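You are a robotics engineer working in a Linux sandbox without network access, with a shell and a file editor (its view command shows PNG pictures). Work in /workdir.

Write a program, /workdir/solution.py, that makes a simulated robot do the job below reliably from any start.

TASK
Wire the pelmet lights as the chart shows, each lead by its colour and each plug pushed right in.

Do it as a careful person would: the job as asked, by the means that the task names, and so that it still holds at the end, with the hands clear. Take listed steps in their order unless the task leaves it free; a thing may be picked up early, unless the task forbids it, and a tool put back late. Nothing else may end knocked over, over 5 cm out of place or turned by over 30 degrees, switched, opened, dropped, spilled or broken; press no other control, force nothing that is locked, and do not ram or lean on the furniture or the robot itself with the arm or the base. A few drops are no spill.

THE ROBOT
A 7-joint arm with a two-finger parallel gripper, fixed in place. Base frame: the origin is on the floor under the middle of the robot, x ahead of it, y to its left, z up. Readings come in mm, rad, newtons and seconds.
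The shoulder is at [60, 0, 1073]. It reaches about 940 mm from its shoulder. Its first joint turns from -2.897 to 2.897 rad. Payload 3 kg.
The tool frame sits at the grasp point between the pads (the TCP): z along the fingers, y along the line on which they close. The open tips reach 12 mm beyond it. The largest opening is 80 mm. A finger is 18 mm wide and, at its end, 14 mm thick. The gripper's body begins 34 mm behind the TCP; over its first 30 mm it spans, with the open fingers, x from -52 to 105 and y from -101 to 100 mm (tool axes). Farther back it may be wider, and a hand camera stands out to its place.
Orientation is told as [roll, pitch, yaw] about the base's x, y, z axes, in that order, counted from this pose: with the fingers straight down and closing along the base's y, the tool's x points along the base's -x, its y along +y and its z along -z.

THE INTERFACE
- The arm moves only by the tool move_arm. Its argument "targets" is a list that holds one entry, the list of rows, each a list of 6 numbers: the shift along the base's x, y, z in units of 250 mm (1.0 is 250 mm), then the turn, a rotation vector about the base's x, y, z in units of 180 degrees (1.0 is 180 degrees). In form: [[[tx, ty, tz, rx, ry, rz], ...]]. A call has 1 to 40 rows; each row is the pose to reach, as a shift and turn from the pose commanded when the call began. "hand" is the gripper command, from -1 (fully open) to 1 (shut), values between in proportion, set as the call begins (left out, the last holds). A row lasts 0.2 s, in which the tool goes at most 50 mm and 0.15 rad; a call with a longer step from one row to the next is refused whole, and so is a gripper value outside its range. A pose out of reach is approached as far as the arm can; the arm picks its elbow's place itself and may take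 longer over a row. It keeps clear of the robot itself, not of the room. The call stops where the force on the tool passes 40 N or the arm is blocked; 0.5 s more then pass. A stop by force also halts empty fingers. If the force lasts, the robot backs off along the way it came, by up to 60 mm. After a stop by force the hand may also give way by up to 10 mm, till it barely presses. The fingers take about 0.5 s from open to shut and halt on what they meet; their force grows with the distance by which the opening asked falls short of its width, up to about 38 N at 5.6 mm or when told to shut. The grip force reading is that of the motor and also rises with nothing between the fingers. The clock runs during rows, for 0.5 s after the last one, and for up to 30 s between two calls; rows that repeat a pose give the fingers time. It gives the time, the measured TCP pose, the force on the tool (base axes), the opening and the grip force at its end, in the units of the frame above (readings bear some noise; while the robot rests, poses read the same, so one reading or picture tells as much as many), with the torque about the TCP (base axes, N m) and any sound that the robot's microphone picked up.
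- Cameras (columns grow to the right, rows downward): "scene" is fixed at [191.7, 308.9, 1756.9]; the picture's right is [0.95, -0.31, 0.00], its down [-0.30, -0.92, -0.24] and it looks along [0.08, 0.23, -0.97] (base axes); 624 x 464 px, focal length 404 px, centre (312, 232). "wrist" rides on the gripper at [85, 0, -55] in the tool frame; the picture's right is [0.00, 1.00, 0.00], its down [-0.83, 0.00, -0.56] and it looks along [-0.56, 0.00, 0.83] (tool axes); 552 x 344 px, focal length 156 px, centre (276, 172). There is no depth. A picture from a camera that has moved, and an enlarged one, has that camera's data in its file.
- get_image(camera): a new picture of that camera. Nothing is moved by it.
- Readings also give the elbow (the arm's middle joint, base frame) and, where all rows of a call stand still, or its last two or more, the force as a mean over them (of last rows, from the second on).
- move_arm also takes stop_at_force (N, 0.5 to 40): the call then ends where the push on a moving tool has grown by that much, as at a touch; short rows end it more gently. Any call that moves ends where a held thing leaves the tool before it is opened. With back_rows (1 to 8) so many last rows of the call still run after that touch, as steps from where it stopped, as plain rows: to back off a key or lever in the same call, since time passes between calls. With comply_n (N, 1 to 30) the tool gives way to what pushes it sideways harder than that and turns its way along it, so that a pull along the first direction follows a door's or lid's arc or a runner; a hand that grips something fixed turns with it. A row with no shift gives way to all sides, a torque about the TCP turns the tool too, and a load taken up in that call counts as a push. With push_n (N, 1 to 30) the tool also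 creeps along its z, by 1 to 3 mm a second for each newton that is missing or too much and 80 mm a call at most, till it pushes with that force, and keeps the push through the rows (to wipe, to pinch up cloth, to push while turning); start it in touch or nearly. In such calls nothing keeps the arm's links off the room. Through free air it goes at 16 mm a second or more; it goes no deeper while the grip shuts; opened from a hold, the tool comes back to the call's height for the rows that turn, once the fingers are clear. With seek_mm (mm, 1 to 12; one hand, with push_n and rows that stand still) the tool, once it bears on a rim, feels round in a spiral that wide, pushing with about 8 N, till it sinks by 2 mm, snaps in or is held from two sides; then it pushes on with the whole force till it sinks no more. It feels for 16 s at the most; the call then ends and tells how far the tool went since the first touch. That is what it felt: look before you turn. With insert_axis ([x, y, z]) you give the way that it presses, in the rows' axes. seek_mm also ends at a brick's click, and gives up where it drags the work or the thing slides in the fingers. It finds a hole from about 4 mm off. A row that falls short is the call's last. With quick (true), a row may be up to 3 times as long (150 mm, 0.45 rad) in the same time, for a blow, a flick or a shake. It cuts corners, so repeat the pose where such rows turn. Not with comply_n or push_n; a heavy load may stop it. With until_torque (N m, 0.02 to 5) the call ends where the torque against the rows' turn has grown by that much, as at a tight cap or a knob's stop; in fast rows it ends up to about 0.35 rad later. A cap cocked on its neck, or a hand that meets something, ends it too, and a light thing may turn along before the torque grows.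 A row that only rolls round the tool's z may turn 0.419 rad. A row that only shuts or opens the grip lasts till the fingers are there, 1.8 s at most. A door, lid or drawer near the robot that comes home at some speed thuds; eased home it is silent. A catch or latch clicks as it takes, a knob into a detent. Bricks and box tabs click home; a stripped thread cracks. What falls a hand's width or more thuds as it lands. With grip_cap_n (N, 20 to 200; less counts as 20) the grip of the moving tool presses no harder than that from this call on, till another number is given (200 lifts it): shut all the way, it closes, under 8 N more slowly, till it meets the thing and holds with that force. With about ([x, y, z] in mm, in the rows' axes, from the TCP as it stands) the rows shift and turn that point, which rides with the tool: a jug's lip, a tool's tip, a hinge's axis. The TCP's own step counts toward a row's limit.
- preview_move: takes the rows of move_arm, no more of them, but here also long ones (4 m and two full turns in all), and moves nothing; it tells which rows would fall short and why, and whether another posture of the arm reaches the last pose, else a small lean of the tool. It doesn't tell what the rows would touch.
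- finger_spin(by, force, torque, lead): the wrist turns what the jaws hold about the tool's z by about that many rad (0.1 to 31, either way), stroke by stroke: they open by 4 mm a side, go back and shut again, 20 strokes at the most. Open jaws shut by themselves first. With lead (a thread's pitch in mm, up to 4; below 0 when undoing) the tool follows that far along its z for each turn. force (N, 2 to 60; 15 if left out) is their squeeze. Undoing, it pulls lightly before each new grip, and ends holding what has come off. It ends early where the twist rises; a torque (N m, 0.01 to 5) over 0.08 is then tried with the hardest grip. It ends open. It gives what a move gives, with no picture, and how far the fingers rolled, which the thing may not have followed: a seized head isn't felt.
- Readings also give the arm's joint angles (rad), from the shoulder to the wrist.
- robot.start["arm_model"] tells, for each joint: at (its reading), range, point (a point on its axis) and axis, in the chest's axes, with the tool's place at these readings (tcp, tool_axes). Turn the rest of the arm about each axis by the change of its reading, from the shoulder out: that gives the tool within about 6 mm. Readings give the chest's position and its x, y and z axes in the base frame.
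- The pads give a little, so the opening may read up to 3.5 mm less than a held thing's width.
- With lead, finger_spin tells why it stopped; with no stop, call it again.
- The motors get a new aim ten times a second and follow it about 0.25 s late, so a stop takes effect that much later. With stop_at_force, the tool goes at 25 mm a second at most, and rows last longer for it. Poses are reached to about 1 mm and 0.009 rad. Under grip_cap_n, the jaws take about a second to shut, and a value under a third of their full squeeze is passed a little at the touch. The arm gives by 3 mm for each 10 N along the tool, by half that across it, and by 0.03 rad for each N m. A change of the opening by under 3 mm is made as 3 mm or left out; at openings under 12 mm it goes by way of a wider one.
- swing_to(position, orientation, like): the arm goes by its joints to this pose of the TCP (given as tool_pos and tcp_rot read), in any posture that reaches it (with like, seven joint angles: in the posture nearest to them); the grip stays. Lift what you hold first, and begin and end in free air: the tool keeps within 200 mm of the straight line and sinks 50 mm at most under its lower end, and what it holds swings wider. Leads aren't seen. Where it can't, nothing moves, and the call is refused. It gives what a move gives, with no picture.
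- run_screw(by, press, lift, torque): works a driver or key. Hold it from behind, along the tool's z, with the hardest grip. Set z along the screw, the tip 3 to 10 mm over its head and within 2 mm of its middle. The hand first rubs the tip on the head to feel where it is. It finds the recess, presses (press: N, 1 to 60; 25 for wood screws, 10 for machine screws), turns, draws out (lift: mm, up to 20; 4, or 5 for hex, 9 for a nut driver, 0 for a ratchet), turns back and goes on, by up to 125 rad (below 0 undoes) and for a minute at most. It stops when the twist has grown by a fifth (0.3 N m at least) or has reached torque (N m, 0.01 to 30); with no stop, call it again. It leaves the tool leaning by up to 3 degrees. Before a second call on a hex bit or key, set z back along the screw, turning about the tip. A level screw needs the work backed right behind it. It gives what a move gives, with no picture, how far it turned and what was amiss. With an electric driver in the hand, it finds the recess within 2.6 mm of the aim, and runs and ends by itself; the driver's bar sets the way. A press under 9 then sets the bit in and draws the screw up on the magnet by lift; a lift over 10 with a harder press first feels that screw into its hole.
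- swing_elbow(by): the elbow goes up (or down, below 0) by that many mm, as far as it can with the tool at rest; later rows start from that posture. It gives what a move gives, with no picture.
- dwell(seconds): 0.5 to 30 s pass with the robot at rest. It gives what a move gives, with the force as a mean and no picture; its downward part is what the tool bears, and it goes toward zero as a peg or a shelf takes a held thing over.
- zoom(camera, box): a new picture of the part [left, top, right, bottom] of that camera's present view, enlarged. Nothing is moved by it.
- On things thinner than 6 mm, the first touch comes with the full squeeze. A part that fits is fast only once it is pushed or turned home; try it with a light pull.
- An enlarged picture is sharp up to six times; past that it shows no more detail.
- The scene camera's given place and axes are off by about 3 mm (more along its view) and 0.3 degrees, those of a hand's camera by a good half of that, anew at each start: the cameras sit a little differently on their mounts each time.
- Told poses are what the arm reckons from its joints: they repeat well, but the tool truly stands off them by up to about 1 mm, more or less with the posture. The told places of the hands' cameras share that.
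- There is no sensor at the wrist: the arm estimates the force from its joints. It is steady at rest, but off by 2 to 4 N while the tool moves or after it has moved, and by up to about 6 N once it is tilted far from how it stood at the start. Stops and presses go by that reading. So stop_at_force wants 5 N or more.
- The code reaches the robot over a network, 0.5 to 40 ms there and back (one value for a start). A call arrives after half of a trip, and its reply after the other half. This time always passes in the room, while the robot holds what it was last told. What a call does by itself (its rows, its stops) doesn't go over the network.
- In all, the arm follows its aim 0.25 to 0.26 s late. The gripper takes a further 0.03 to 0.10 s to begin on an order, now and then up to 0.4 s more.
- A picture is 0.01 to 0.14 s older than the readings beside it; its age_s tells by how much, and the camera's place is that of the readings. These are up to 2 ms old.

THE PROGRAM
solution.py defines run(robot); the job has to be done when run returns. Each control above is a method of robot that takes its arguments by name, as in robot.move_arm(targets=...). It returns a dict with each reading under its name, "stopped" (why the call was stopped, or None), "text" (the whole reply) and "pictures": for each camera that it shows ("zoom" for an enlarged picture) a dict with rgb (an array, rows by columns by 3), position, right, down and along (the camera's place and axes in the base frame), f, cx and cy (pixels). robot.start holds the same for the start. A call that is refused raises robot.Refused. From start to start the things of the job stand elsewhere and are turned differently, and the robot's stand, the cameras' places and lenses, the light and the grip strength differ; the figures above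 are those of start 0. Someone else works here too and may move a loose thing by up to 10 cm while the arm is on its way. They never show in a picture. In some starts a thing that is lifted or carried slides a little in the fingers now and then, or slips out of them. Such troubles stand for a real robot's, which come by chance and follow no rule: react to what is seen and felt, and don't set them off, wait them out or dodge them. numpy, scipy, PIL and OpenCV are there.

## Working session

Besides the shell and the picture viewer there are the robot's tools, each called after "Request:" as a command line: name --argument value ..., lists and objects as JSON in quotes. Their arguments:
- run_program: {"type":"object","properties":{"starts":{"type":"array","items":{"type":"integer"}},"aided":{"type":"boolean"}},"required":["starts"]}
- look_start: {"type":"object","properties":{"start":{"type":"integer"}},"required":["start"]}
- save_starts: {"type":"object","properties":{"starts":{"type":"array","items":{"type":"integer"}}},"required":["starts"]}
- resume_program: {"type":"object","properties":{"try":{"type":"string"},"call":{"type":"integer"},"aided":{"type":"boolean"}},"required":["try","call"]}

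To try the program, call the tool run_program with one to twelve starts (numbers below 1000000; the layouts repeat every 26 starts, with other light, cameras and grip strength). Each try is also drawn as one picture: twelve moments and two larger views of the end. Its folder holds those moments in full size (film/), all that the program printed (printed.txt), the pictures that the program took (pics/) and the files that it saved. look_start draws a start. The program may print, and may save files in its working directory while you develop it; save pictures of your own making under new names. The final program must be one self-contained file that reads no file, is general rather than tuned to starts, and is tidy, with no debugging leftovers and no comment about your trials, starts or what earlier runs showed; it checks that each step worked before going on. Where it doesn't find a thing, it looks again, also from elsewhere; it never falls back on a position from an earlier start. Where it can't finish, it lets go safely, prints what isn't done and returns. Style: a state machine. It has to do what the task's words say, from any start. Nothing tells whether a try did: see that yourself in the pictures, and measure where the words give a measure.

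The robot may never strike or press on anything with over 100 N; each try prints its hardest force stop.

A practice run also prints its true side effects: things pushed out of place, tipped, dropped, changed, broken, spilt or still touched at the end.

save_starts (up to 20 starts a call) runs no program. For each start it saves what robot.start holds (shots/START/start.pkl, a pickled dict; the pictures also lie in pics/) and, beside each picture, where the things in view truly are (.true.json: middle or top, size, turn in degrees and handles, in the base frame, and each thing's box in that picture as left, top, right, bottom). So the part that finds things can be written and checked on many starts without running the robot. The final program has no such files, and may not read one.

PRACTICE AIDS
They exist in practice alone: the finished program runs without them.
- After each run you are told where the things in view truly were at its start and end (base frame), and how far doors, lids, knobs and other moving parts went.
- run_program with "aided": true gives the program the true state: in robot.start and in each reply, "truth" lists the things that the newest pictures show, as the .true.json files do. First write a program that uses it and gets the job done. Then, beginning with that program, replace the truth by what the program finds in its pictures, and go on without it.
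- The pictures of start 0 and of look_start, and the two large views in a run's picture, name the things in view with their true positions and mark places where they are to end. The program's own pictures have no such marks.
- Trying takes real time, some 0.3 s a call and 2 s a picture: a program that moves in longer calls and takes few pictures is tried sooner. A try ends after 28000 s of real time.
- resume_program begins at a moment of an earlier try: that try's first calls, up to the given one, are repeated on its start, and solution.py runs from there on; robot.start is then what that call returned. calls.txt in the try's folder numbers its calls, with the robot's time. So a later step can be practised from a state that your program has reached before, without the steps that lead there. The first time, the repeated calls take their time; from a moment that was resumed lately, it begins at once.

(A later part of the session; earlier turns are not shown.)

```bash
cd /workdir && cat src/p0_head.py src/p1_room.py src/p2_arm.py
```

```text
"""Wire the pelmet lights as the chart shows.

A state machine finds the board, measures its sockets and reads the chart. It then surveys the table
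again and again, and each time either plugs in one plug or lays a lead where its plug can be taken.

Lengths are in mm, angles in rad. Once the board is found, everything is in the board's frame: the
origin lies on the table under the middle of the sockets' faces, x runs along the board (to the right
as one faces it), y into it, z up.
"""
from contextlib import suppress
from copy import copy
from dataclasses import dataclass, replace
from functools import cached_property, partial
from itertools import islice

import cv2
import numpy as np
from scipy.optimize import least_squares, minimize
from scipy.spatial.transform import Rotation

rad = np.radians
X, Y, Z = np.eye(3)
COLOURS = ("black", "red", "blue", "yellow")

# The board as it is built. Its place and each socket are measured before use.
BENCH_HEIGHT = 740.0
MODULES = ((-343, -277), (-250, -130), (-99, 99), (152, 218), (277, 343))
SOCKET_NAMES = ("SINK", "OUT", "IN", "1", "2", "3", "HOB", "SHELF")
SOCKETS = np.array([[x, 0.0, 50.0] for x in (-310, -160, -69, -23, 23, 69, 185, 310)])
LAMPS = (-310, 185, 310)
CHART_FOOT, CHART_TOP = np.array([0.0, 72, 140]), np.array([0.0, 228, 405])

# A plug, along its axis from the middle of its body: shoulder, pin tip, end of the strain relief.
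SHOULDER, PIN_TIP, RELIEF_END = 14.0, 24.0, -24.0
PLUG_HALF_WIDTH = 7.0
CABLE_LENGTH, CABLE_WIDTH = 555.0, 3.0
LEAD_LENGTH = CABLE_LENGTH - 2 * RELIEF_END

# The grip for plugging in: the hand leans back from the pin, so that it passes over the modules' top
# edge while its camera, which trails behind, still clears the table.
LEAN = rad(25)
GRIP_BEHIND_MIDDLE, GRIP_ABOVE_AXIS = 5.0, 6.6
FACING = np.pi / 2


class Trouble(Exception):
    """A step did not work; the state machine recovers and goes on."""


# ---------------------------------------------------------------------------------------- geometry

def wrap(angle):
    return (angle + np.pi) % (2 * np.pi) - np.pi


def unit(v):
    return v / np.linalg.norm(v, axis=-1, keepdims=True)


def towards(angle):
    """Level unit vector(s) of a heading."""
    return np.stack([np.cos(angle), np.sin(angle), np.zeros_like(angle)], -1)


def grid(*axes):
    """All combinations of the given values, one to a row."""
    return np.stack(np.meshgrid(*axes, indexing="ij"), -1).reshape(-1, len(axes)).astype(float)


class Frame:
    """An upright frame, told in the robot's base frame."""

    def __init__(self, origin=(0, 0, 0), yaw=0.0):
        self.origin, self.yaw = np.array(origin, float), float(yaw)
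        self.axes = Rotation.from_euler("z", yaw).as_matrix()

    def to_base(self, points):
        return self.origin + points @ self.axes.T

    def from_base(self, points):
        return (np.asarray(points, float) - self.origin) @ self.axes

    def moved(self, shift, turn):
        return Frame(self.to_base(np.asarray(shift, float)), self.yaw + turn)


FINGERS_DOWN = np.diag([-1.0, 1.0, -1.0])


@dataclass(frozen=True, eq=False)
class Pose:
    """The hand's pose. It faces along `heading` with the camera behind it, leans back by `lean`
    and is rolled about the heading by `roll`."""
    at: np.ndarray
    heading: float
    lean: float = 0.0
    roll: float = 0.0

    @cached_property
    def axes(self):
        return Rotation.from_euler("ZXY", [self.heading, self.roll, -self.lean]).as_matrix() @ FINGERS_DOWN

    @staticmethod
    def from_axes(at, axes):
        heading, roll, pitch = Rotation.from_matrix(axes @ FINGERS_DOWN).as_euler("ZXY")
        return Pose(at, heading, -pitch, roll)

    def shifted(self, by):
        return replace(self, at=self.at + by)

    def at_height(self, z):
        return replace(self, at=np.r_[self.at[:2], z])

    def line_to(self, other, step, turn):
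        """Poses from here (left out) to `other`, at most `step` and `turn` apart."""
        a, b = (np.r_[p.at, p.heading, p.lean, p.roll] for p in (self, other))
        n = int(np.ceil(max(np.linalg.norm((b - a)[:3]) / step, np.linalg.norm((b - a)[3:]) / turn) - 1e-6))
        return [Pose(v[:3], *v[3:]) for v in np.linspace(a, b, n + 1)[1:]]


# ------------------------------------------------------------------------- what the arm could hit

def block_edges(bottom, top, spacing=6.0):
    """Points along the edges of a block, given by four corners of each of two opposite faces."""
    bottom, top = np.array(bottom, float), np.array(top, float)
    pairs = [*zip(bottom, top), *zip(bottom, np.roll(bottom, 1, 0)), *zip(top, np.roll(top, 1, 0))]
    return np.vstack([np.linspace(a, b, 2 + int(np.linalg.norm(b - a) / spacing)) for a, b in pairs])


def slab(x0, x1, y0, y1, z):
    return [(x0, y0, z), (x1, y0, z), (x1, y1, z), (x0, y1, z)]


def hand_body():
    """The gripper's body, the box on its front and the camera behind it (tool frame)."""
    camera = [(96, -48), (111, -69), (89, -84), (74, -62)]
    return np.vstack([
        block_edges(slab(-14, 14, -101, 100, -35), slab(-21, 21, -103, 102, -45)),
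        block_edges(slab(-21, 21, -103, 102, -45), slab(-26, 26, -103, 102, -95), 10),
        block_edges(slab(-21, 21, 30, 102, -95), slab(-21, 21, 30, 102, -126), 12),
        block_edges(slab(-52, -28, -17, 17, -44), slab(-52, -28, -17, 17, -86)),
        block_edges([(x, -14, z) for x, z in camera], [(x, 14, z) for x, z in camera])])


HAND_BODY = hand_body()
FINGER = np.vstack([block_edges(slab(-9.5, 9.5, 0, 14, 12.5), slab(-9.5, 9.5, 0, 15, -8)),
                    block_edges(slab(-9.5, 9.5, 0, 15, -8), slab(-11, 11, 5, 27, -35))])


def fingertip_height(lean):
    """The TCP's height when the fingertips touch the table."""
    return 12 * np.cos(lean) + 9 * abs(np.sin(lean))


class Room:
    """The board, the chart, the neighbouring workplace and the plugs that are in, as boxes."""

    def __init__(self):
        self.boxes = [(x0, 0, 30, x1, 40, 104) for x0, x1 in MODULES]
        self.boxes += [(x - 32, 21, 104, x + 32, 40, 167) for x in LAMPS]
        self.boxes += [(-397, 36, 0, 397, 300, 167), (-390, 15, 0, -345, 40, 28), (345, 15, 0, 390, 40, 28)]
        steps = np.linspace(CHART_FOOT, CHART_TOP, 7)
        self.boxes += [(-220, a[1] - 12, 0, 220, 300, b[2] + 10) for a, b in zip(steps, steps[1:])]
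        self.boxes += [(455, -330, 0, 1000, 300, 200)]
        self.plugs_in = {}

    def distance(self, points):
        """How far each point is from the nearest box (below 0 inside one), up to 120."""
        plugs = [(x - 8, -42, z - 9, x + 8, 0, z + 9) for x, _, z in SOCKETS[list(self.plugs_in)]]
        boxes = np.array(self.boxes + plugs)
        boxes = boxes[np.all((boxes[:, :3] < points.max(0) + 120) & (boxes[:, 3:] > points.min(0) - 120), 1)]
        x, y, z = (np.maximum(boxes[:, i, None] - points[:, i], points[:, i] - boxes[:, i + 3, None]) for i in range(3))
        outside = np.sqrt(np.maximum(x, 0) ** 2 + np.maximum(y, 0) ** 2 + np.maximum(z, 0) ** 2)
        return (outside + np.minimum(np.maximum(np.maximum(x, y), z), 0)).min(0, initial=120)

    def hand_clearance(self, pose, opening):
        finger = FINGER + opening / 2 * Y
        points = pose.at + np.vstack([HAND_BODY, finger, finger * [1, -1, 1]]) @ pose.axes.T
        return min(self.distance(points).min(), points[:len(HAND_BODY), 2].min())


class Kinematics:
    """The arm's joints, from the model that the robot gives (base frame)."""

    def __init__(self, start):
        model, chest = start["arm_model"], np.array(start["chest position"])
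        self.rest, self.limits = np.array(model["at"]), np.array(model["range"])
        self.points, self.joint_axes = chest + model["point"], unit(np.array(model["axis"]))
        self.tcp, self.tool_axes = chest + model["tcp"], np.array(model["tool_axes"]).T
        self.shoulder = self.points[0]

    def forward(self, joints):
        """The TCP, the tool's axes, and a point and the axis of each joint."""
        turns = Rotation.from_rotvec(self.joint_axes * (joints - self.rest)[:, None]).as_matrix()
        turn, shift, points, axes = np.eye(3), np.zeros(3), [], []
        for point, axis, step in zip(self.points, self.joint_axes, turns):
            points.append(turn @ point + shift)
            axes.append(turn @ axis)
            shift, turn = shift + turn @ (point - step @ point), turn @ step
        return turn @ self.tcp + shift, turn @ self.tool_axes, np.array(points), np.array(axes)

    def bearing(self, at):
        return np.arctan2(*(at - self.shoulder)[1::-1])

    def wrist_turn(self, at, heading):
        """The heading as seen from the shoulder, counted within the range of the last joint."""
        middle = -self.limits[6].mean()
        return middle + wrap(heading - self.bearing(at) - middle)

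    def solve(self, at, axes):
        """Joint angles for a pose, elbow up and clear of the joints' ends; None if there are none."""
        heading = Pose.from_axes(at, axes).heading
        joints = np.array([self.bearing(at), 0.4, 0, 2.0, 0, 0.8, -self.wrist_turn(at, heading)])
        low, high = self.limits[:, 0] + 0.08, self.limits[:, 1] - 0.08
        low[3] = 0.75
        for n in range(22):
            tcp, tool, points, joint_axes = self.forward(joints)
            error = np.r_[(at - tcp) / 300, Rotation.from_matrix(axes @ tool.T).as_rotvec()]
            if n > 7 and np.linalg.norm(error) < 0.003:
                return joints
            jacobian = np.vstack([np.cross(joint_axes, tcp - points).T / 300, joint_axes.T])
            inverse = jacobian.T @ np.linalg.inv(jacobian @ jacobian.T + 1e-3 * np.eye(6))
            elbow_up = -joints * [0, 0, 0.6, 0, 0.05, 0, 0] * (n < 7)
            step = inverse @ error + elbow_up - inverse @ (jacobian @ elbow_up)
            joints = np.clip(joints + step / max(1, np.abs(step).max() / 0.5), low, high)
        return None

    def link_balls(self, joints):
        """Middles and radii of balls that cover the wrist and the forearm."""
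        tcp, tool, points, axes = self.forward(joints)
        wrist, elbow = points[5], points[3]
        middles = [tcp - d * tool[:, 2] for d in (135, 190, 250)]
        middles += [wrist + d * axes[5] for d in (-70, 0, 70)]
        middles += [wrist + t * (elbow - wrist) for t in (0.25, 0.5, 0.75)]
        return np.array(middles), np.array([50, 52, 55, 62, 62, 62, 95, 80, 70])


# ------------------------------------------------------------------------------------------ the arm

FREE_AIR = 195.0
SNAG_FORCE = 15.0


def tool_in_base(reading):
    axes = Rotation.from_euler("xyz", reading["tcp_rot"]).as_matrix() @ FINGERS_DOWN
    return np.array(reading["tool_pos"]), axes


class Arm:
    """Moves the hand to poses in the working frame, by ways that keep clear of the room."""

    def __init__(self, robot):
        self.robot, self.kinematics, self.room = robot, Kinematics(robot.start), Room()
        self.frame = Frame()
        self.camera_errors = {"wrist": np.zeros(6), "scene": np.zeros(6)}
        self.reading = robot.start
        self.opening = robot.start["opening"]
        self.aim = tool_in_base(self.reading)
        self.wary = False  # a lead is, or may be, on the hand: a light pull stops it
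        self.jolted = False  # a hard pull may have loosened the plugs that are in

    def _to_pose(self, at, axes):
        return self.unwound(Pose.from_axes(self.frame.from_base(at), self.frame.axes.T @ axes))

    def _to_base(self, pose):
        return self.frame.to_base(pose.at), self.frame.axes @ pose.axes

    @property
    def pose(self):
        """The pose last commanded."""
        return self._to_pose(*self.aim)

    @property
    def measured(self):
        return self._to_pose(*tool_in_base(self.reading))

    def unwound(self, pose):
        """The same pose, its heading counted so that a straight way to it stays in the wrist's range."""
        at = self.frame.to_base(pose.at)
        turn = self.kinematics.wrist_turn(at, pose.heading + self.frame.yaw)
        return replace(pose, heading=self.kinematics.bearing(at) + turn - self.frame.yaw)

    def posture(self, pose):
        """Joint angles that reach the pose with the links clear of the room, or None."""
        joints = self.kinematics.solve(*self._to_base(pose))
        if joints is None:
            return None
        middles, radii = self.kinematics.link_balls(joints)
        return joints if (self.room.distance(self.frame.from_base(middles)) - radii).min() > 8 else None

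    def fits(self, pose, opening, margin=4.0):
        return self.room.hand_clearance(pose, opening) > margin and self.posture(pose) is not None

    def way_is_clear(self, poses, opening, margin=3.0):
        poses = [self.unwound(p) for p in poses]
        legs = list(zip(poses, poses[1:]))
        margin = min(margin, self.room.hand_clearance(poses[0], opening) - 1)
        return (all(self.room.hand_clearance(p, opening) > margin for a, b in legs for p in a.line_to(b, 12, 0.1))
                and all(self.posture(p) is not None for a, b in legs for p in a.line_to(b, 70, 0.45)))

    def way_to(self, goal, opening, start=None, height=110.0):
        """Waypoints to the goal: up, away from the board as far as the turn needs, across, and down."""
        start = start or self.pose
        over = [p.at_height(max(p.at[2], min(height, 85))) for p in (start, goal)]
        if not (self.fits(goal, opening, 3) and self.way_is_clear([start, over[0]], opening)
                and self.way_is_clear([goal, over[1]], opening)):
            return None
        for back, up in ((0, 0), (60, 0), (120, 0), (150, 70), (190, 0), (190, 150)):
            for lean in (1, 0.5, 0):
                ends = [Pose(np.r_[p.at[0], np.clip(p.at[1], -200 if lean == 0 else -999, -back),
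                                   max(p.at[2], height + up)], p.heading, lean * p.lean, lean * p.roll) for p in over]
                if self.way_is_clear([over[0], *ends, over[1]], opening):
                    return [over[0], *ends, over[1], goal]
        return None

    def _call(self, rows, opening=None, **options):
        if opening is not None:
            self.opening, options["hand"] = opening, 1 - opening / 40
        self.reading = self.robot.move_arm(targets=[[[float(v) for v in row] for row in rows]], **options)
        return self.reading["stopped"]

    def _path(self, poses, step, turn):
        """The poses on straight lines from here through the given ones, both ends included."""
        corners = [self.pose] + [self.unwound(p) for p in poses]
        return corners[:1] + [p for a, b in zip(corners, corners[1:]) for p in a.line_to(b, step, turn)]

    def move(self, *poses, step=40.0, turn=0.13, **options):
        """Go through the poses in straight lines. Gives the reason if the robot stopped early."""
        path = [self._to_base(p) for p in self._path(poses, step, turn)]
        path = path[1:] + path[-1:]
        for first in range(0, len(path), 40):
            part, (at, axes) = path[first:first + 40], self.aim
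            rows = [np.r_[(p - at) / 250, Rotation.from_matrix(a @ axes.T).as_rotvec() / np.pi] for p, a in part]
            stopped = self._call(rows, **options)
            options.pop("opening", None)
            self.aim = part[-1]
            short = np.linalg.norm(self.aim[0] - self.reading["tool_pos"]) > 12
            if stopped or short:
                self.settle()
                return stopped or "the arm fell short"
        return None

    def go(self, *poses, **options):
        """As `move`, but a stop is a trouble. The hand then goes back a little, to take the strain off."""
        trail = self._path(poses, 20, 0.15)
        stopped = self.move(*poses, **options, **({"stop_at_force": SNAG_FORCE} if self.wary else {}))
        if stopped:
            self.jolted |= "limit" in stopped
            here = self.pose
            n = np.argmin([np.linalg.norm(p.at - here.at) + 100 * np.linalg.norm(p.axes - here.axes) for p in trail])
            self.move(*trail[max(n - 3, 0):n][::-1], step=20)
            raise Trouble(stopped)

    def glide(self, *poses, **options):
        """As `go`. Passing a stretched pose, the shoulder or the wrist can flip over, which leaves the
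        joints little room; so in free air the hand goes in short legs, and the posture is set right."""
        leg = []
        for pose in self._path(poses, 210, 1.0)[1:]:
            leg.append(pose)
            if pose.at[2] > FREE_AIR:
                self.go(*leg, **options)
                leg = []
                usual = self.posture(pose)
                if usual is not None and np.abs(usual - self.reading["joint angles"]).max() > 1.1:
                    log("SWING", pose, self.reading["joint angles"], usual)
                    self.swing(pose)
        if leg or "opening" in options:
            self.go(*leg, **options)

    def visit(self, goal, height=110.0, **options):
        """Go to the goal by a clear way. False if there is none."""
        way = self.way_to(goal, max(self.reading["opening"], options.get("opening", 0)), height=height)
        if way:
            self.glide(*way, **options)
        return bool(way)

    def travel(self, goal, **options):
        if not self.visit(goal, **options):
            raise Trouble("there is no clear way for the hand")

    def feel(self, goal, force, step=2.0):
        """Go slowly towards the goal. True if something was touched on the way."""
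        return self.move(goal, step=step, stop_at_force=force) is not None

    def swing(self, pose):
        """Go to the pose by the joints, into the usual posture. For free air only."""
        (at, axes), joints = self._to_base(pose), self.posture(pose)
        if joints is None:
            raise Trouble("the pose is out of reach")
        turn = Rotation.from_matrix(axes @ FINGERS_DOWN).as_euler("xyz")
        with suppress(self.robot.Refused):
            self.reading = self.robot.swing_to(position=at.tolist(), orientation=turn.tolist(), like=joints.tolist())
            self.jolted |= "limit" in (self.reading["stopped"] or "")
            self.settle()

    def settle(self):
        """Take the measured pose as the commanded one."""
        self.aim = tool_in_base(self.reading)

    def set_opening(self, opening):
        """Gives the opening that the fingers came to."""
        self._call(np.zeros((3, 6)), opening)
        return self.reading["opening"]

    def look(self, at=None, camera="wrist"):
        """A new picture, enlarged to the points `at` if they are given."""
        if at is None:
            picture = self.robot.get_image(camera=camera)["pictures"][camera]
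        else:
            picture = self.robot.zoom(camera=camera, box=self.camera(camera).box_around(at))["pictures"]["zoom"]
        return View(picture, self.frame).corrected(self.camera_errors[camera])

    def camera(self, name="wrist"):
        """The camera's first picture, with the camera placed where it is now."""
        picture = dict(self.robot.start["pictures"][name])
        if name == "wrist":
            (first_at, first_axes), (at, axes) = tool_in_base(self.robot.start), tool_in_base(self.reading)
            turn = axes @ first_axes.T
            picture.update({key: turn @ picture[key] for key in ("right", "down", "along")},
                           position=at + turn @ (picture["position"] - first_at))
        return View(picture, self.frame)
```

```bash
cd /workdir && cat src/p6_plan.py
```

```text
# ----------------------------------------------------------------------------------------- planning

HOVER = 70.0
STIFF_LENGTH = 66.0  # held this near its plug, a cable carries the plug without sagging much
TIP = np.array([GRIP_BEHIND_MIDDLE + PIN_TIP, 0, -GRIP_ABOVE_AXIS]) @ Pose(0, 0.0, LEAN).axes


@dataclass(frozen=True, eq=False)
class Grip:
    """A place to take hold of a lead: on the plug itself, or on the cable `slack` behind its middle.

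    The hand faces the way the plug points, or with `reverse` the other way, and is turned from that
    by `twist`. The fingers turn the lead by that much as they shut. With `raised` they stay that much
    higher, and so shut over the cables that lie beside the plug.
    """
    colour: str
    pose: Pose
    opening: float
    twist: float
    reverse: bool
    plug: Plug = None
    slack: float = 0.0
    raised: float = 0.0

    @property
    def to_plug(self):
        return self.pose.heading + np.pi * self.reverse

    @property
    def way_out(self):
        """The first shift after the fingers have shut, which brings the plug out from under the modules."""
        reach = self.pose.at[1] + (min(self.slack, STIFF_LENGTH) + PIN_TIP) * max(np.sin(self.to_plug), 0)
        return np.array([0, -np.clip(reach + 30, 0, 90), 8])


@dataclass(frozen=True, eq=False)
class Plan:
    """A grip, the waypoints that lift and then carry the lead, and the socket, if it goes into one."""
    grip: Grip
    lift: list
    carry: list
    socket: int = None


def plug_grip(plug, twist=0.0, lean=LEAN, reverse=False, raised=0.0):
    """`lean` is counted against the plug: where its pin dips, the hand stands more upright."""
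    heading, pitch = plug.heading + twist + np.pi * reverse, -plug.pitch if reverse else plug.pitch
    offset = np.array([-GRIP_BEHIND_MIDDLE * lean / LEAN, 0, GRIP_ABOVE_AXIS if lean else 4.5])
    pose = Pose(plug.at + Rotation.from_euler("ZY", [heading, -pitch]).apply(offset), heading, min(lean + pitch, rad(29)))
    pose = pose.at_height(max(pose.at[2], fingertip_height(pose.lean) - 1.1 + raised))
    return Grip(plug.colour, pose, 24 + 28 * abs(np.sin(twist)), twist, reverse, plug, raised=raised)


def cable_grip(colour, place, twist, lean, reverse):
    """`place` is a row of a course."""
    heading = place[3] + np.pi + twist + np.pi * reverse
    at = np.r_[place[:2], fingertip_height(lean)]
    opening = 12 + (4.5 + 18 * abs(np.sin(twist))) / np.cos(twist)
    return Grip(colour, Pose(at, heading, lean), opening, twist, reverse, slack=place[4])


def socket_pose(hole, gap, lean=LEAN, roll=0.0, tip=TIP):
    """The hand's pose with the pin's tip `gap` before the hole; `tip` is told in the tool's axes."""
    pose = Pose(np.zeros(3), FACING, lean, roll)
    return pose.shifted(hole - gap * Y - pose.axes @ tip)


def socket_roll(arm, k):
    """The least roll with which the hand reaches the socket, or None."""
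    for roll in rad([0, 7, -7, 14, -14, 20, -20, 26, -26]):
        poses = [socket_pose(SOCKETS[k] + up * Z, gap, LEAN, roll) for gap, up in ((-20, 0), (-10, 0), (14, 0), (14, 50))]
        if arm.posture(poses[0]) is not None and all(arm.fits(pose, 26, 0) for pose in poses[1:]):
            return roll
    return None


def aloft(at, height):
    """A pose for carrying. The higher it is, the more the hand leans back, which the arm's reach asks for."""
    return Pose(np.r_[at[:2], height], FACING, np.interp(height, [220, 600], [LEAN, rad(62)]))


def arc(spot, end, hang):
    """Points by which a lead that hangs over the spot is laid out from there, the hand going to `end`."""
    line = end - spot
    level, share = np.linalg.norm(line[:2]), np.linspace(0, 1, 6)[1:-1, None]
    angle, radius = share * np.arctan2(level, line[2]), 0.93 * hang * (1 - share) + np.linalg.norm(line) * share
    return spot + radius * (np.sin(angle) * line * [1, 1, 0] / level + np.cos(angle) * Z)


def stroke(points, width):
    """The part of the map under a line through the points."""
    line = np.round(points[:, :2] - MAP_CORNER[:2]).astype(np.int32)
    return cv2.polylines(np.zeros(MAP.shape[:2], np.uint8), [line], False, 1, width) > 0


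class Planner:
    """Weighs the ways to take hold of a lead in a survey, and where to bring it.

    A lead that is dragged knots with the others. So it is lifted clear of the table, and its free plug
    is set down on a bare spot, before the held plug goes to its socket.
    """

    def __init__(self, arm, survey, tried, snagged):
        self.arm, self.survey, self.tried, self.snagged = arm, survey, tried, snagged
        self.leads = np.any([survey.maps[colour] for colour in COLOURS], 0)

    # Where to take hold

    def _used(self, at, heading):
        """How often the hand was near these poses already, to no good."""
        return sum((np.linalg.norm((at - p.at)[..., :2], axis=-1) < 20) * (0.6 + 0.4 * np.cos(heading - p.heading) ** 8)
                   for p in self.tried)

    def _grip_cost(self, grip, room):
        """0 where the fingers have ample room, above 1 where they would meet something."""
        wide = grip.opening / 2 + 15
        zone = patches(grip.pose.at[None], np.array([grip.pose.heading]),
                       np.linspace(-10, 10, 8) + 8 * np.sin(grip.pose.lean), np.linspace(-wide, wide, 25))
        nearness = on_map(1 - np.minimum(room / 5, 1), zone)
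        return nearness.max() + 20 * np.mean(nearness == 1) + self._used(grip.pose.at, grip.pose.heading)

    def _workable(self, grip):
        arm = self.arm
        return arm.fits(grip.pose, grip.opening, 5) and arm.way_to(grip.pose, grip.opening) is not None

    def _beside(self, plug):
        """The map of the leads without this plug."""
        return self.leads & ~self.survey.outline(plug, 3) & ~stroke(self.survey.trace(plug)[:3], 10)

    def grip_to_plug_in(self, plug, limit):
        """The cost of the best grip from which the plug can be plugged in, and that grip; or None."""
        room = distance_to(self._beside(plug))
        grips = [plug_grip(plug, twist) for twist in rad([0, 12, -12, 24, -24, 33, -33])]
        grips = sorted(((self._grip_cost(grip, room) + abs(grip.twist), grip) for grip in grips), key=lambda g: g[0])
        return next((g for g in grips if g[0] < limit and self._workable(g[1])), None)

    def grips_to_move(self, colour, plug, course):
        """Grips near a loose end that the hand can make, the best first."""
        leans, grips = rad([0, 25, -25]), []
        if plug:
            beside = self._beside(plug)
            room, over_cables = distance_to(beside), distance_to(widened(distance_to(~beside) > 4, 4))
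            for twist, lean, reverse in grid(rad([0, 18, -18, 35, -35]), leans, [0, 1]):
                low, high = (plug_grip(plug, twist, lean, bool(reverse), raised) for raised in (0, 5.6))
                cost = self._grip_cost(low, room)
                grips.append((cost + abs(twist), low))
                grips.append((0.25 * (1 + cost) + self._grip_cost(high, over_cables) + abs(twist) + abs(lean), high))
        for n in np.flatnonzero(on_map(widened(self.survey.maps[colour], 1), course))[1::2]:
            room = distance_to(self.leads & ~stroke(course[max(n - 6, 0):n + 7], 11))
            for twist, lean, reverse in grid(rad([0, 20, -20, 38, -38, 55, -55]), leans, [0, 1]):
                grip = cable_grip(colour, course[n], twist, lean, bool(reverse))
                effort = 0.3 + grip.slack / 150 + 0.4 * (grip.slack > STIFF_LENGTH) + twist ** 2 + 0.2 * abs(lean)
                inwards = np.sin(grip.to_plug) > np.sin(grip.to_plug - twist) + 0.1
                grips.append((effort + 0.3 * inwards + self._grip_cost(grip, room), grip))
        return ((cost, grip) for cost, grip in sorted(grips, key=lambda g: g[0]) if self._workable(grip))

    # Where to set a plug down

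    def _spots(self, lying, plugs, headings, costs, doubt):
        """The numbers of the spots from which a plug could be taken well, the best first.

        `lying` maps what is in the way, and the plug may come to lie about `doubt` from its spot.
        """
        near = 1 - np.minimum(distance_to(lying) / 25, 1)
        along, across = np.linspace(-20 - 2 * doubt, 20 + doubt, 9), np.linspace(-28 - doubt / 2, 28 + doubt / 2, 7)
        crowd = on_map(near, patches(plugs, headings, along, across))
        rim = on_map(self.survey.edge_distance, plugs) - 45 - doubt
        costs = costs + crowd.max(1) + 4 * crowd.mean(1) + np.clip(-rim / 15, 0, None) + self._used(plugs, headings)
        costs += np.clip(-np.sin(headings) - 0.3, 0, None)
        for n in np.argsort(costs)[:min(np.isfinite(costs).sum(), 1500)]:
            poses = [plug_grip(Plug("", plugs[n], headings[n] + off)).pose for off in rad([0, -12, 12])]
            if all(self.arm.room.hand_clearance(pose.shifted(doubt / 2 * Y), 30) > 15 for pose in poses) and all(
                    self.arm.posture(pose.shifted(up * Z)) is not None for pose in poses for up in (0, HOVER)):
                yield n

    # Whole plans

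    def _stays_slack(self, grip, way):
        """Whether the lead is nowhere on the way drawn taut from a plug of it that is in."""
        for plug in self.survey.seated(grip.colour):
            first, *later = (np.linalg.norm(pose.at - plug.point(RELIEF_END)) for pose in (grip.pose, *way))
            if max(later) > max(0.9 * (LEAD_LENGTH + RELIEF_END - grip.slack) - 20, first + 25):
                return False
        return True

    def _lift(self, grip):
        """Waypoints that peel the lead off the table, as far as a plug of it that is in allows; or None.

        If such a lead has snagged, it may run under another one, and is kept low.
        """
        seated, start = self.survey.seated(grip.colour), grip.pose.shifted(grip.way_out)
        middle = MAP[self.survey.maps[grip.colour]].mean(0)
        height = max(LEAD_LENGTH - grip.slack, grip.slack) + 35
        if seated:
            middle = np.array([0.65 * seated[0].at[0] + 0.35 * middle[0], -170])
            height = 120 if grip.colour in self.snagged else 380 - 0.6 * grip.slack
        for share in (1, 0.7, 0.4):
            over = np.array([share * np.clip(middle[0], -300, 300), np.clip(middle[1], -200, -150)])
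            way = self.arm.way_to(aloft(over, min(height, 280)), 15, start=start, height=75)
            top = aloft(over, height)
            if way and self.arm.way_is_clear([way[-1], top], 15) and self._stays_slack(grip, [*way, top]):
                return [*way, top]
        return None

    def plan_to_plug_in(self, grip, sockets):
        """The plan that brings the plug before one of the sockets, or None."""
        lift = self._lift(grip)
        for k in sorted(sockets, key=lambda k: -abs(SOCKETS[k, 0])):
            if lift is None or socket_roll(self.arm, k) is None:
                continue
            end = aloft(SOCKETS[k] - 90 * Y, 140)
            if self.survey.seated(grip.colour):
                return Plan(grip, lift, [end], k)
            plugs = grid(np.arange(-380, 401, 20), np.arange(-260, -109, 15), [7])
            line = plugs - end.at
            taut = np.linalg.norm(line, axis=1) / LEAD_LENGTH
            costs = np.where((taut > 0.6) & (taut < 0.88), 4 * np.abs(taut - 0.8), np.inf)
            spots = self._spots(self.survey.others(grip.colour), plugs, np.arctan2(line[:, 1], line[:, 0]), costs, 35)
            for n in islice(spots, 12):
                points = [np.r_[plugs[n, :2], lift[-1].at[2]], *arc(plugs[n], end.at, LEAD_LENGTH)]
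                carry = [*(aloft(point, point[2]) for point in points), end]
                if self.arm.way_is_clear([lift[-1], *carry], 15):
                    log("spot", plugs[n], taut[n])
                    return Plan(grip, lift, carry, k)
        return None

    def plan_to_move(self, colour, plug, course, on_top):
        """The plan that lays the lead so that one of its plugs is easy to take, or None."""
        grips = islice(self.grips_to_move(colour, plug, course), 5)
        return next(filter(None, (self._plan_to_lay(grip, on_top) for _, grip in grips)), None)

    def _plan_to_lay(self, grip, on_top):
        """A free lead that lies on top and is held near its plug is only shifted. Of any other free lead
        the longer end is laid out, and of a lead that is plugged in the loose end.
        """
        seated = self.survey.seated(grip.colour)
        shift = on_top and not seated and grip.slack <= STIFF_LENGTH
        far_end = not shift and not seated and grip.slack < LEAD_LENGTH / 2
        hang = LEAD_LENGTH - grip.slack if far_end else grip.slack
        lift = [] if shift else self._lift(grip)
        if lift is None:
            return None
        spots = grid(np.arange(-380, 401, 20), np.arange(-270, -89, 20), [7], rad(np.arange(0, 360, 15)))
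        plugs, headings = spots[:, :3], spots[:, 3]
        hands = plugs - (0.92 if far_end else 1) * hang * towards(headings)
        costs = np.where((on_map(self.survey.edge_distance, hands) > 20 + 40 * far_end) & (hands[:, 1] < -70), 0, np.inf)
        if far_end:
            costs += np.clip(-190 - (hands + plugs)[:, 1] / 2, 0, None) / 50
        if shift:
            turn = np.abs(wrap(headings - grip.to_plug + grip.twist))
            costs += 0.5 * turn + np.linalg.norm(hands - grip.pose.at, axis=1) / 200
        for plug in seated:
            line = hands - plug.point(-100)
            taut = np.linalg.norm(line, axis=1) / (LEAD_LENGTH - grip.slack - 100)
            bend = np.abs(wrap(headings - np.arctan2(line[:, 1], line[:, 0])))
            costs += np.where(taut < 0.9, 1.5 * (1 - taut) + bend, np.inf)
        doubt = 0 if hang <= STIFF_LENGTH else 35
        for n in islice(self._spots(self.survey.others(grip.colour), plugs, headings, costs, doubt), 12):
            for lean in (grip.pose.lean, 0.0)[:1 + (grip.slack > 0)]:
                heading = headings[n] + np.pi * (grip.reverse != far_end)
                end = Pose(np.r_[hands[n, :2], fingertip_height(lean) + 1.5 + grip.raised], heading, lean)
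                carry = self._way_down(lift[-1] if lift else grip.pose.shifted(grip.way_out), plugs[n], end, hang)
                if carry and self._stays_slack(grip, carry):
                    log("spot", plugs[n], np.degrees(headings[n]), "hang", hang, "shift", shift)
                    return Plan(grip, lift, carry)
        return None

    def _way_down(self, start, spot, end, hang):
        """Waypoints that set the plug on the spot and the hand at `end`, drawing the cable straight; or None."""
        if hang <= STIFF_LENGTH:
            down = [end.shifted(14 * Z + 0.3 * (spot - end.at) * [1, 1, 0]), end]
        else:
            points = [spot + (hang + 30) * Z, *arc(spot, end.at, hang)]
            down = [aloft(p, p[2]) if p[2] > 300 else replace(end, at=p + 15 * Z) for p in points] + [end]
        way = self.arm.way_to(down[0], 15, start=start, height=75)
        if way and self.arm.way_is_clear([*down, end.shifted(HOVER * Z)], 26):
            return way + down[1:]
        return None
```

```bash
cd /workdir && cat src/p7_hands.py; cat dev/log.py; cat dev/rg.sh
```

```text
# ------------------------------------------------------------------------------------ the handwork

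STANDOFF = 11.0
HOME = SHOULDER - PIN_TIP
CABLE, PLUG, PLUG_ON_EDGE = (0.8, 7), (11.5, 14.8), (17.2, 19)  # the openings at which the fingers hold them
FINGERS_AT_FACE = 14.5  # how deep a well held plug's tip would be as the fingertips reach the module


def held_plug(views):
    """How the plug sits in the fingers, from pictures told in the axes of a well held plug, from the TCP.

    Its front upper edge, its rear lower edge and the gap between the pads show against the white
    module in one picture or another.
    """
    middle = np.array([GRIP_BEHIND_MIDDLE, 0, -GRIP_ABOVE_AXIS])
    across, outwards = np.arange(-10, 10, 0.1), np.arange(0, 18, 0.1)

    def white_behind(end):
        sheet = plane(middle + end * (SHOULDER - ROUNDING) * X - 10 * Y, Y, end * Z, 20, 18, 0.1)
        shade = np.max([view.sample(blurred(view.rgb.min(2), 1) + 1, sheet) for view in views], 0)
        return (shade > 0.5 * np.percentile(shade, 90)) | (shade == 0)

    def edge(white, at, half_width):
        shows = np.convolve(white[:, np.abs(across - at) < half_width].mean(1) > 0.5, np.ones(10), "valid") == 10
        if not shows.any():
            raise Trouble("the plug does not show in the fingers")
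        return outwards[shows.argmax()]

    front, rear = white_behind(1), white_behind(-1)
    above = edge(front, 0, 3.5)
    gap = across[front[(outwards > above - 1) & (outwards < above + 3)].mean(0) > 0.4]
    side = (gap[0] + gap[-1]) / 2 if len(gap) else 0.0
    below = min(edge(rear, side + off, 0.4) for off in (-4.2, 4.2))
    pitch = np.arcsin(np.clip(((above + below) / 2 - PLUG_HALF_WIDTH) / (SHOULDER - ROUNDING), -0.5, 0.5))
    return Plug("", middle + [0, side, (above - below) / 2], 0.0, pitch)


class Hands:
    """Takes hold of leads, lays them down and plugs them in, checking each step."""

    def __init__(self, arm):
        self.arm = arm

    def take(self, plan):
        grip = plan.grip
        self.arm.travel(grip.pose.shifted(HOVER * Z), opening=grip.opening)
        if grip.slack:
            self._take_cable(grip)
        else:
            self._take_plug(grip, [PLUG, PLUG_ON_EDGE] if plan.socket is None else [PLUG])

    def _take_plug(self, grip, widths):
        """Look from two heights, for the plug may have been moved or stand tilted; then shut on it."""
        arm, plug, sights = self.arm, grip.plug, []
        for first_look in (True, False):
            view = arm.look(plug.surroundings(36))
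            masks = lead_masks(view.rgb, 24)
            sights.append((view, masks[grip.colour]))
            plug, match = lying_plug(sights, plug)
            turned, sure = right_way_round(plug, view, masks)
            log("hover", plug, match, sure)
            truth_near(arm, plug)
            if match < 0.4 or first_look and (match < 0.5 or turned is not plug and sure > 0.6):
                raise Trouble(f"the {grip.colour} plug is not where it was seen")
            pose = self._pose_to_take(plug, grip)
            arm.go(pose.shifted(25 * Z))
        self._shut_at(pose, pose, widths)

    def _pose_to_take(self, plug, grip):
        """The planned grip on the plug as it now lies, turned or set upright a little if the arm needs that."""
        for turn, upright in sorted(rad(grid([0, -6, 6, -12, 12], [0, 3, 6])), key=np.linalg.norm):
            lean = grip.pose.lean - upright * np.sign(grip.pose.lean)
            pose = plug_grip(plug, grip.twist + turn, lean, grip.reverse, grip.raised).pose
            if abs(grip.twist + turn) < rad(40) and self.arm.way_is_clear(
                    [self.arm.pose, pose.shifted(25 * Z), pose], grip.opening, 1):
                return pose
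        raise Trouble(f"the {grip.colour} plug lies out of reach")

    def _take_cable(self, grip):
        """Look from both sides, for the cable may have been moved or lie raised; then shut on it."""
        arm, pose = self.arm, grip.pose
        spot, sideways = np.r_[pose.at[:2], 0], towards(pose.heading + FACING - grip.twist)
        cut = plane(spot - 25 * sideways - 15 * Z, sideways, Z, 50, 80, 0.5)
        shows, hover = np.ones(cut.shape[:2], np.uint8), arm.pose
        for side in (32, -32):
            stands = [hover.shifted(share * side * sideways) for share in (1, 0.6, 0.3)]
            arm.go(next((p for p in stands if arm.way_is_clear([hover, p], grip.opening)), hover))
            view = arm.look(spot + grid([-36, 36], [-36, 36], [0, 30]))
            shows &= view.sample(lead_masks(view.rgb)[grip.colour].astype(np.float32), cut) > 0.5
        count, labels = cv2.connectedComponents(shows)
        places = [cut[labels == n].mean(0) for n in range(1, count) if (labels == n).sum() > 40]
        places = [place for place in places if place[2] > -6]
        if not places:
            raise Trouble(f"the {grip.colour} lead is not where it was seen")
        place = min(places, key=lambda place: np.linalg.norm((place - spot) * [1, 1, 0.5]))
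        raised = place[2] > 12
        pose = replace(pose, at=np.r_[place[:2], pose.at[2] + raised * (place[2] - 9)])
        log("cable off by", place - spot, len(places))
        if not arm.way_is_clear([arm.pose, pose.at_height(hover.at[2]), pose], grip.opening, 1):
            raise Trouble(f"the {grip.colour} lead lies too near the board")
        arm.go(pose.at_height(hover.at[2]), pose.shifted(18 * Z))
        self._shut_at(pose, pose if raised else pose.shifted(-5 * Z), [CABLE])

    def _shut_at(self, pose, lowest, widths):
        arm = self.arm
        arm.feel(lowest, 7)
        if arm.measured.at[2] > pose.at[2] + 3.2:
            raise Trouble("a finger came down on something")
        width, arm.wary = arm.set_opening(0), True
        log("shut", width, arm.measured.at[2] - pose.at[2])
        if not any(least < width < most for least, most in widths):
            raise Trouble(f"the fingers shut to {width:.0f} mm, which is not what they were to hold")

    def carry(self, plan):
        arm = self.arm
        arm.glide(arm.pose.shifted(plan.grip.way_out), *plan.lift)
        if plan.socket is None:
            arm.glide(*plan.carry[:-1], plan.carry[-1].shifted(15 * Z))
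            arm.feel(plan.carry[-1], 8)
        else:
            arm.glide(*plan.carry)

    def put_down(self):
        """Lay what the hand holds on the table before the board; a hanging lead is laid out lengthwise."""
        arm = self.arm
        x, y, z = arm.pose.at
        if arm.opening > 0 or arm.reading["opening"] < CABLE[0] or z < 25:
            return
        if z > 420:
            end = np.array([x - 420 * np.sign(x + 0.01), -150, 120])
            arm.glide(*[aloft(p, p[2]) for p in (*arc(np.array([x, -170, 7]), end, z), end)])
        end = Pose(np.r_[np.clip(arm.pose.at[0], -330, 330), -125, fingertip_height(LEAN) + 3], FACING, LEAN)
        arm.travel(end.shifted(15 * Z), height=75)
        arm.feel(end, 8)

    def let_go(self):
        """Open the fingers, widely where there is room, and draw them straight back."""
        arm, pose = self.arm, self.arm.pose
        arm.set_opening(max(50 if arm.room.hand_clearance(pose, 50) > 15 else 24, arm.reading["opening"]))
        back = -pose.axes[:, 2] if pose.lean > 0 and pose.at[2] > 40 else Z
        arm.go(pose.shifted(35 * back), step=12)

    def shake_off(self):
        """A cable can ride on a finger's sloping inner side; it slides off as the open hand tips each way."""
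        arm = self.arm
        x, y, _ = arm.pose.at
        for heading, share in ((arm.pose.heading, 1), (FACING, 1), (FACING, 0.7), (FACING, 0.3)):
            level = Pose(np.array([share * x, min(y, -150), 105]), heading)
            tips = [replace(level, roll=roll) for roll in rad([0, 42, -42, 0])]
            if arm.way_is_clear(tips, 80) and arm.visit(level, height=75):
                arm.go(*tips, opening=80)
                return

    def withdraw(self):
        """Get away from the table and the board, into free air and the usual posture."""
        arm = self.arm
        x, y, z = arm.pose.at
        arm.go(arm.pose.at_height(max(z, 70)), replace(arm.pose, at=np.array([x, min(y, -130), max(z, 280)])))
        arm.swing(aloft(np.array([np.clip(x, -250, 250), -170]), 290))

    def _sight(self, k, roll):
        """Look at the held plug from above the hole and from below it, where the hole shows too.

        Gives the hole, the plug's tip in the tool's axes, and the plug's pitch.
        """
        arm, level, views = self.arm, Pose(0, 0.0, LEAN).axes, []
        for up in (11, -13):
            arm.go(socket_pose(SOCKETS[k] + up * Z, STANDOFF, LEAN, roll), step=10)
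            at, axes = arm.measured.at, arm.measured.axes @ level.T
            view = arm.look(at + grid([0], [-20, 20], [-22, 14]) @ axes.T)
            views.append(view.told_in(at, axes))
        truth(arm, axes)
        hole, plug = find_hole(view, SOCKETS[k], 4, 6.0), held_plug(views)
        log("held", plug, "tip", plug.point(PIN_TIP), "hole", hole if hole is None else hole - SOCKETS[k])
        return SOCKETS[k] if hole is None else hole, plug.point(PIN_TIP) @ level, plug.pitch

    def plug_in(self, k):
        """Push the held plug in till it snaps; if it won't, try a little higher, lower and tilted.

        Gives whether it is known to be home, which it is not if the fingers came up against the module.
        """
        arm, roll = self.arm, socket_roll(self.arm, k)
        arm.travel(socket_pose(SOCKETS[k] + 11 * Z, STANDOFF, LEAN, roll))
        for up, tilt in ((0, 0), (0, -3), (2, 0), (-2, 3)):
            if arm.reading["opening"] < PLUG[0] - 0.5:
                raise Trouble("the plug has slipped")
            hole, tip, pitch = self._sight(k, roll)
            leans = np.linspace(np.clip(LEAN - pitch + rad(tilt), rad(13), rad(37)), LEAN, 7)
            lean = next((v for v in leans if arm.fits(socket_pose(hole, HOME, v, roll, tip), 26, 0)), LEAN)
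            if abs(lean + pitch - LEAN) > rad(9):
                raise Trouble("the plug sits askew in the fingers")
            arm.go(socket_pose(hole + up * Z, STANDOFF - 3, lean, roll, tip), step=8)
            snapped, fingers_touch = self._press(hole, tip)
            if snapped or fingers_touch:
                return not fingers_touch
            arm.go(arm.pose.shifted(-20 * Y), step=5)
        raise Trouble("the plug does not snap in")

    def _press(self, hole, tip):
        """Push straight on; once the pin is in the hole, again and harder, and hardest if it hasn't snapped.

        Gives whether the plug snapped in, and whether the fingers came up against the module.
        """
        arm, snapped = self.arm, False
        for force, step in ((22, 1.5), (30, 1.0), (36, 0.6)):
            arm.feel(arm.pose.shifted(24 * step * Y), force, step)
            snapped |= "snap" in arm.reading["text"]
            depth = (arm.measured.at + arm.measured.axes @ tip - hole)[1]
            log("pressed", force, snapped, arm.measured.at + arm.measured.axes @ tip - hole, np.degrees(arm.measured.lean))
            if force >= 30 if snapped else depth < 2:
                break
        return snapped, depth > FINGERS_AT_FACE

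    def press_home(self, k, gap):
        """Take a plug that stands in its socket, `gap` short of home, and push it on. Gives whether it is home.

        Unless it snaps, it is tried with a light pull, and if it comes out it is plugged in anew.
        """
        arm, roll = self.arm, socket_roll(self.arm, k)
        pose = socket_pose(SOCKETS[k], HOME + gap + 1, LEAN, roll)
        arm.travel(pose.shifted(-35 * pose.axes[:, 2]), opening=26)
        self._shut_at(pose, pose, [PLUG])
        snapped, fingers_touch = self._press(SOCKETS[k], TIP)
        if not snapped:
            if not arm.feel(arm.pose.shifted(-24 * Y), 13, 1.0):
                log("came out")
                return self.plug_in(k)
            _, fingers_touch = self._press(SOCKETS[k], TIP)
        return not fingers_touch


LINES = [0]


def log(*a):
    LINES[0] += 1
    if LINES[0] > 3000: raise SystemExit("dev cap")
    def f(v):
        if isinstance(v, Plug): return f"{v.colour}({v.at[0]:.1f},{v.at[1]:.1f},{v.at[2]:.1f} h{np.degrees(wrap(v.heading)):.0f} p{np.degrees(v.pitch):.1f})"
        if isinstance(v, Pose): return f"({v.at[0]:.1f},{v.at[1]:.1f},{v.at[2]:.1f} h{np.degrees(wrap(v.heading)):.0f} l{np.degrees(v.lean):.0f} r{np.degrees(v.roll):.0f})"
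        if isinstance(v, np.ndarray): return str(np.round(v, 1).tolist())
        if isinstance(v, (float, np.floating)): return f"{v:.2f}"
        return str(v)
    with open("log.txt", "a") as o: o.write(f"[{CALLS[0]}] " + " ".join(f(v) for v in a) + "\n")


CALLS = [0]


class Counted:
    def __init__(s, r): s.r = r; s.start = r.start; s.Refused = r.Refused
    def __getattr__(s, n):
        def call(**k):
            CALLS[0] += 1
            import time
            CALLS.append(time.time()) if len(CALLS) == 1 else None
            if CALLS[0] > 1100 or time.time() - CALLS[1] > 9000: raise SystemExit("dev cap")
            out = s.last = getattr(s.r, n)(**k)
            with open("joints.txt","a") as o: o.write(f"{CALLS[0]} {n} real {time.time()-CALLS[1]:.0f} cpu {time.process_time():.0f} sim {out.get('time')} {out.get('joint angles')}\n")
            m = [l for l in out["text"].split("\n") if "heard" in l]
            st = out.get("stopped") or ""
            if "out of reach" in out["text"]: log("   <", [l[:150] for l in out["text"].split("\n") if "out of reach" in l or "joint angles" in l])
            if m or (st and "as much as was asked" not in st and "it sank" not in st): log("   <", st[:70], m, out.get("force"))
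            return out
        return call


PAINT={"black":(255,0,255),"red":(0,0,255),"blue":(255,128,0),"yellow":(0,255,255)}
def draw_survey(S,traces=True):
    base=np.zeros(MAP.shape,np.uint8)
    nearest=np.argmin([np.abs(MAP[...,0]-v.at[0]) for v in S.views],0)
    for n,v in enumerate(S.views): base[nearest==n]=np.clip(v.sample(v.rgb,MAP)*1.5,0,255)[nearest==n]
    o=base[:,:,::-1].copy()
    for k,c in PAINT.items():
        if k in S.maps: o[S.maps[k]]=(np.array(c)*0.6)
    P=lambda p:tuple(int(round(t)) for t in (p[:2]-MAP_CORNER[:2]))
    for c in COLOURS:
        for k,p in enumerate(S.plugs[c]):
            cv2.arrowedLine(o,P(p.point(-14)),P(p.point(30)),(255,255,255),1,tipLength=0.2)
        ends=S.plugs[c]+[p for p in S.plugs_in.values() if p.colour==c]
        if traces and ends:
            t=S.trace(ends[0])
            for q in t: cv2.circle(o,P(q),1,(0,255,0),-1)
    return o[::-1].copy()

def dump(S,n):
    import pickle
    cv2.imwrite(f"s{n:02d}.png",draw_survey(S))


def truth(arm,axes):
    m=arm.measured
    for t in arm.robot.last.get('truth',[]):
        if t['name'].endswith(' plug') and np.linalg.norm(arm.frame.from_base(t['centre'])-m.at)<25:
            log("   truth",(arm.frame.from_base(t['centre'])-m.at)@axes,"tilt",t['tilt'])


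def truth_near(arm,plug):
    for t in arm.robot.last.get('truth',[]):
        if t['name']==plug.colour+' plug' and np.linalg.norm(arm.frame.from_base(t['centre'])-plug.at)<20:
            log("   lies",arm.frame.from_base(t['centre']),"tilt",t['tilt'])


def true_gaps(arm):
    out={}
    for t in arm.robot.last.get('truth',[]):
        if t['name'].endswith(' plug'):
            p=arm.frame.from_base(t['centre']); k=int(np.argmin(np.abs(SOCKETS[:,0]-p[0])))
            if abs(p[2]-50)<8 and abs(p[0]-SOCKETS[k,0])<8: out[k]=round(float(-p[1]-14),1)
    if out: log("   true gaps",dict(sorted(out.items())))
#!/bin/bash
# usage: rg.sh run_start from to [width]
grep -vE "option|FRAME|CAM|\['blue|SURVEY|strays|gaps|lies|truth" /workdir/runs/$1/log.txt | awk -F'[][]' -v a=$2 -v b=$3 '$2>=a && $2<=b' | sed -E 's/the force on the tool //; s/\(the readings.*\); the commanded.*//' | cut -c1-${4:-130}
```

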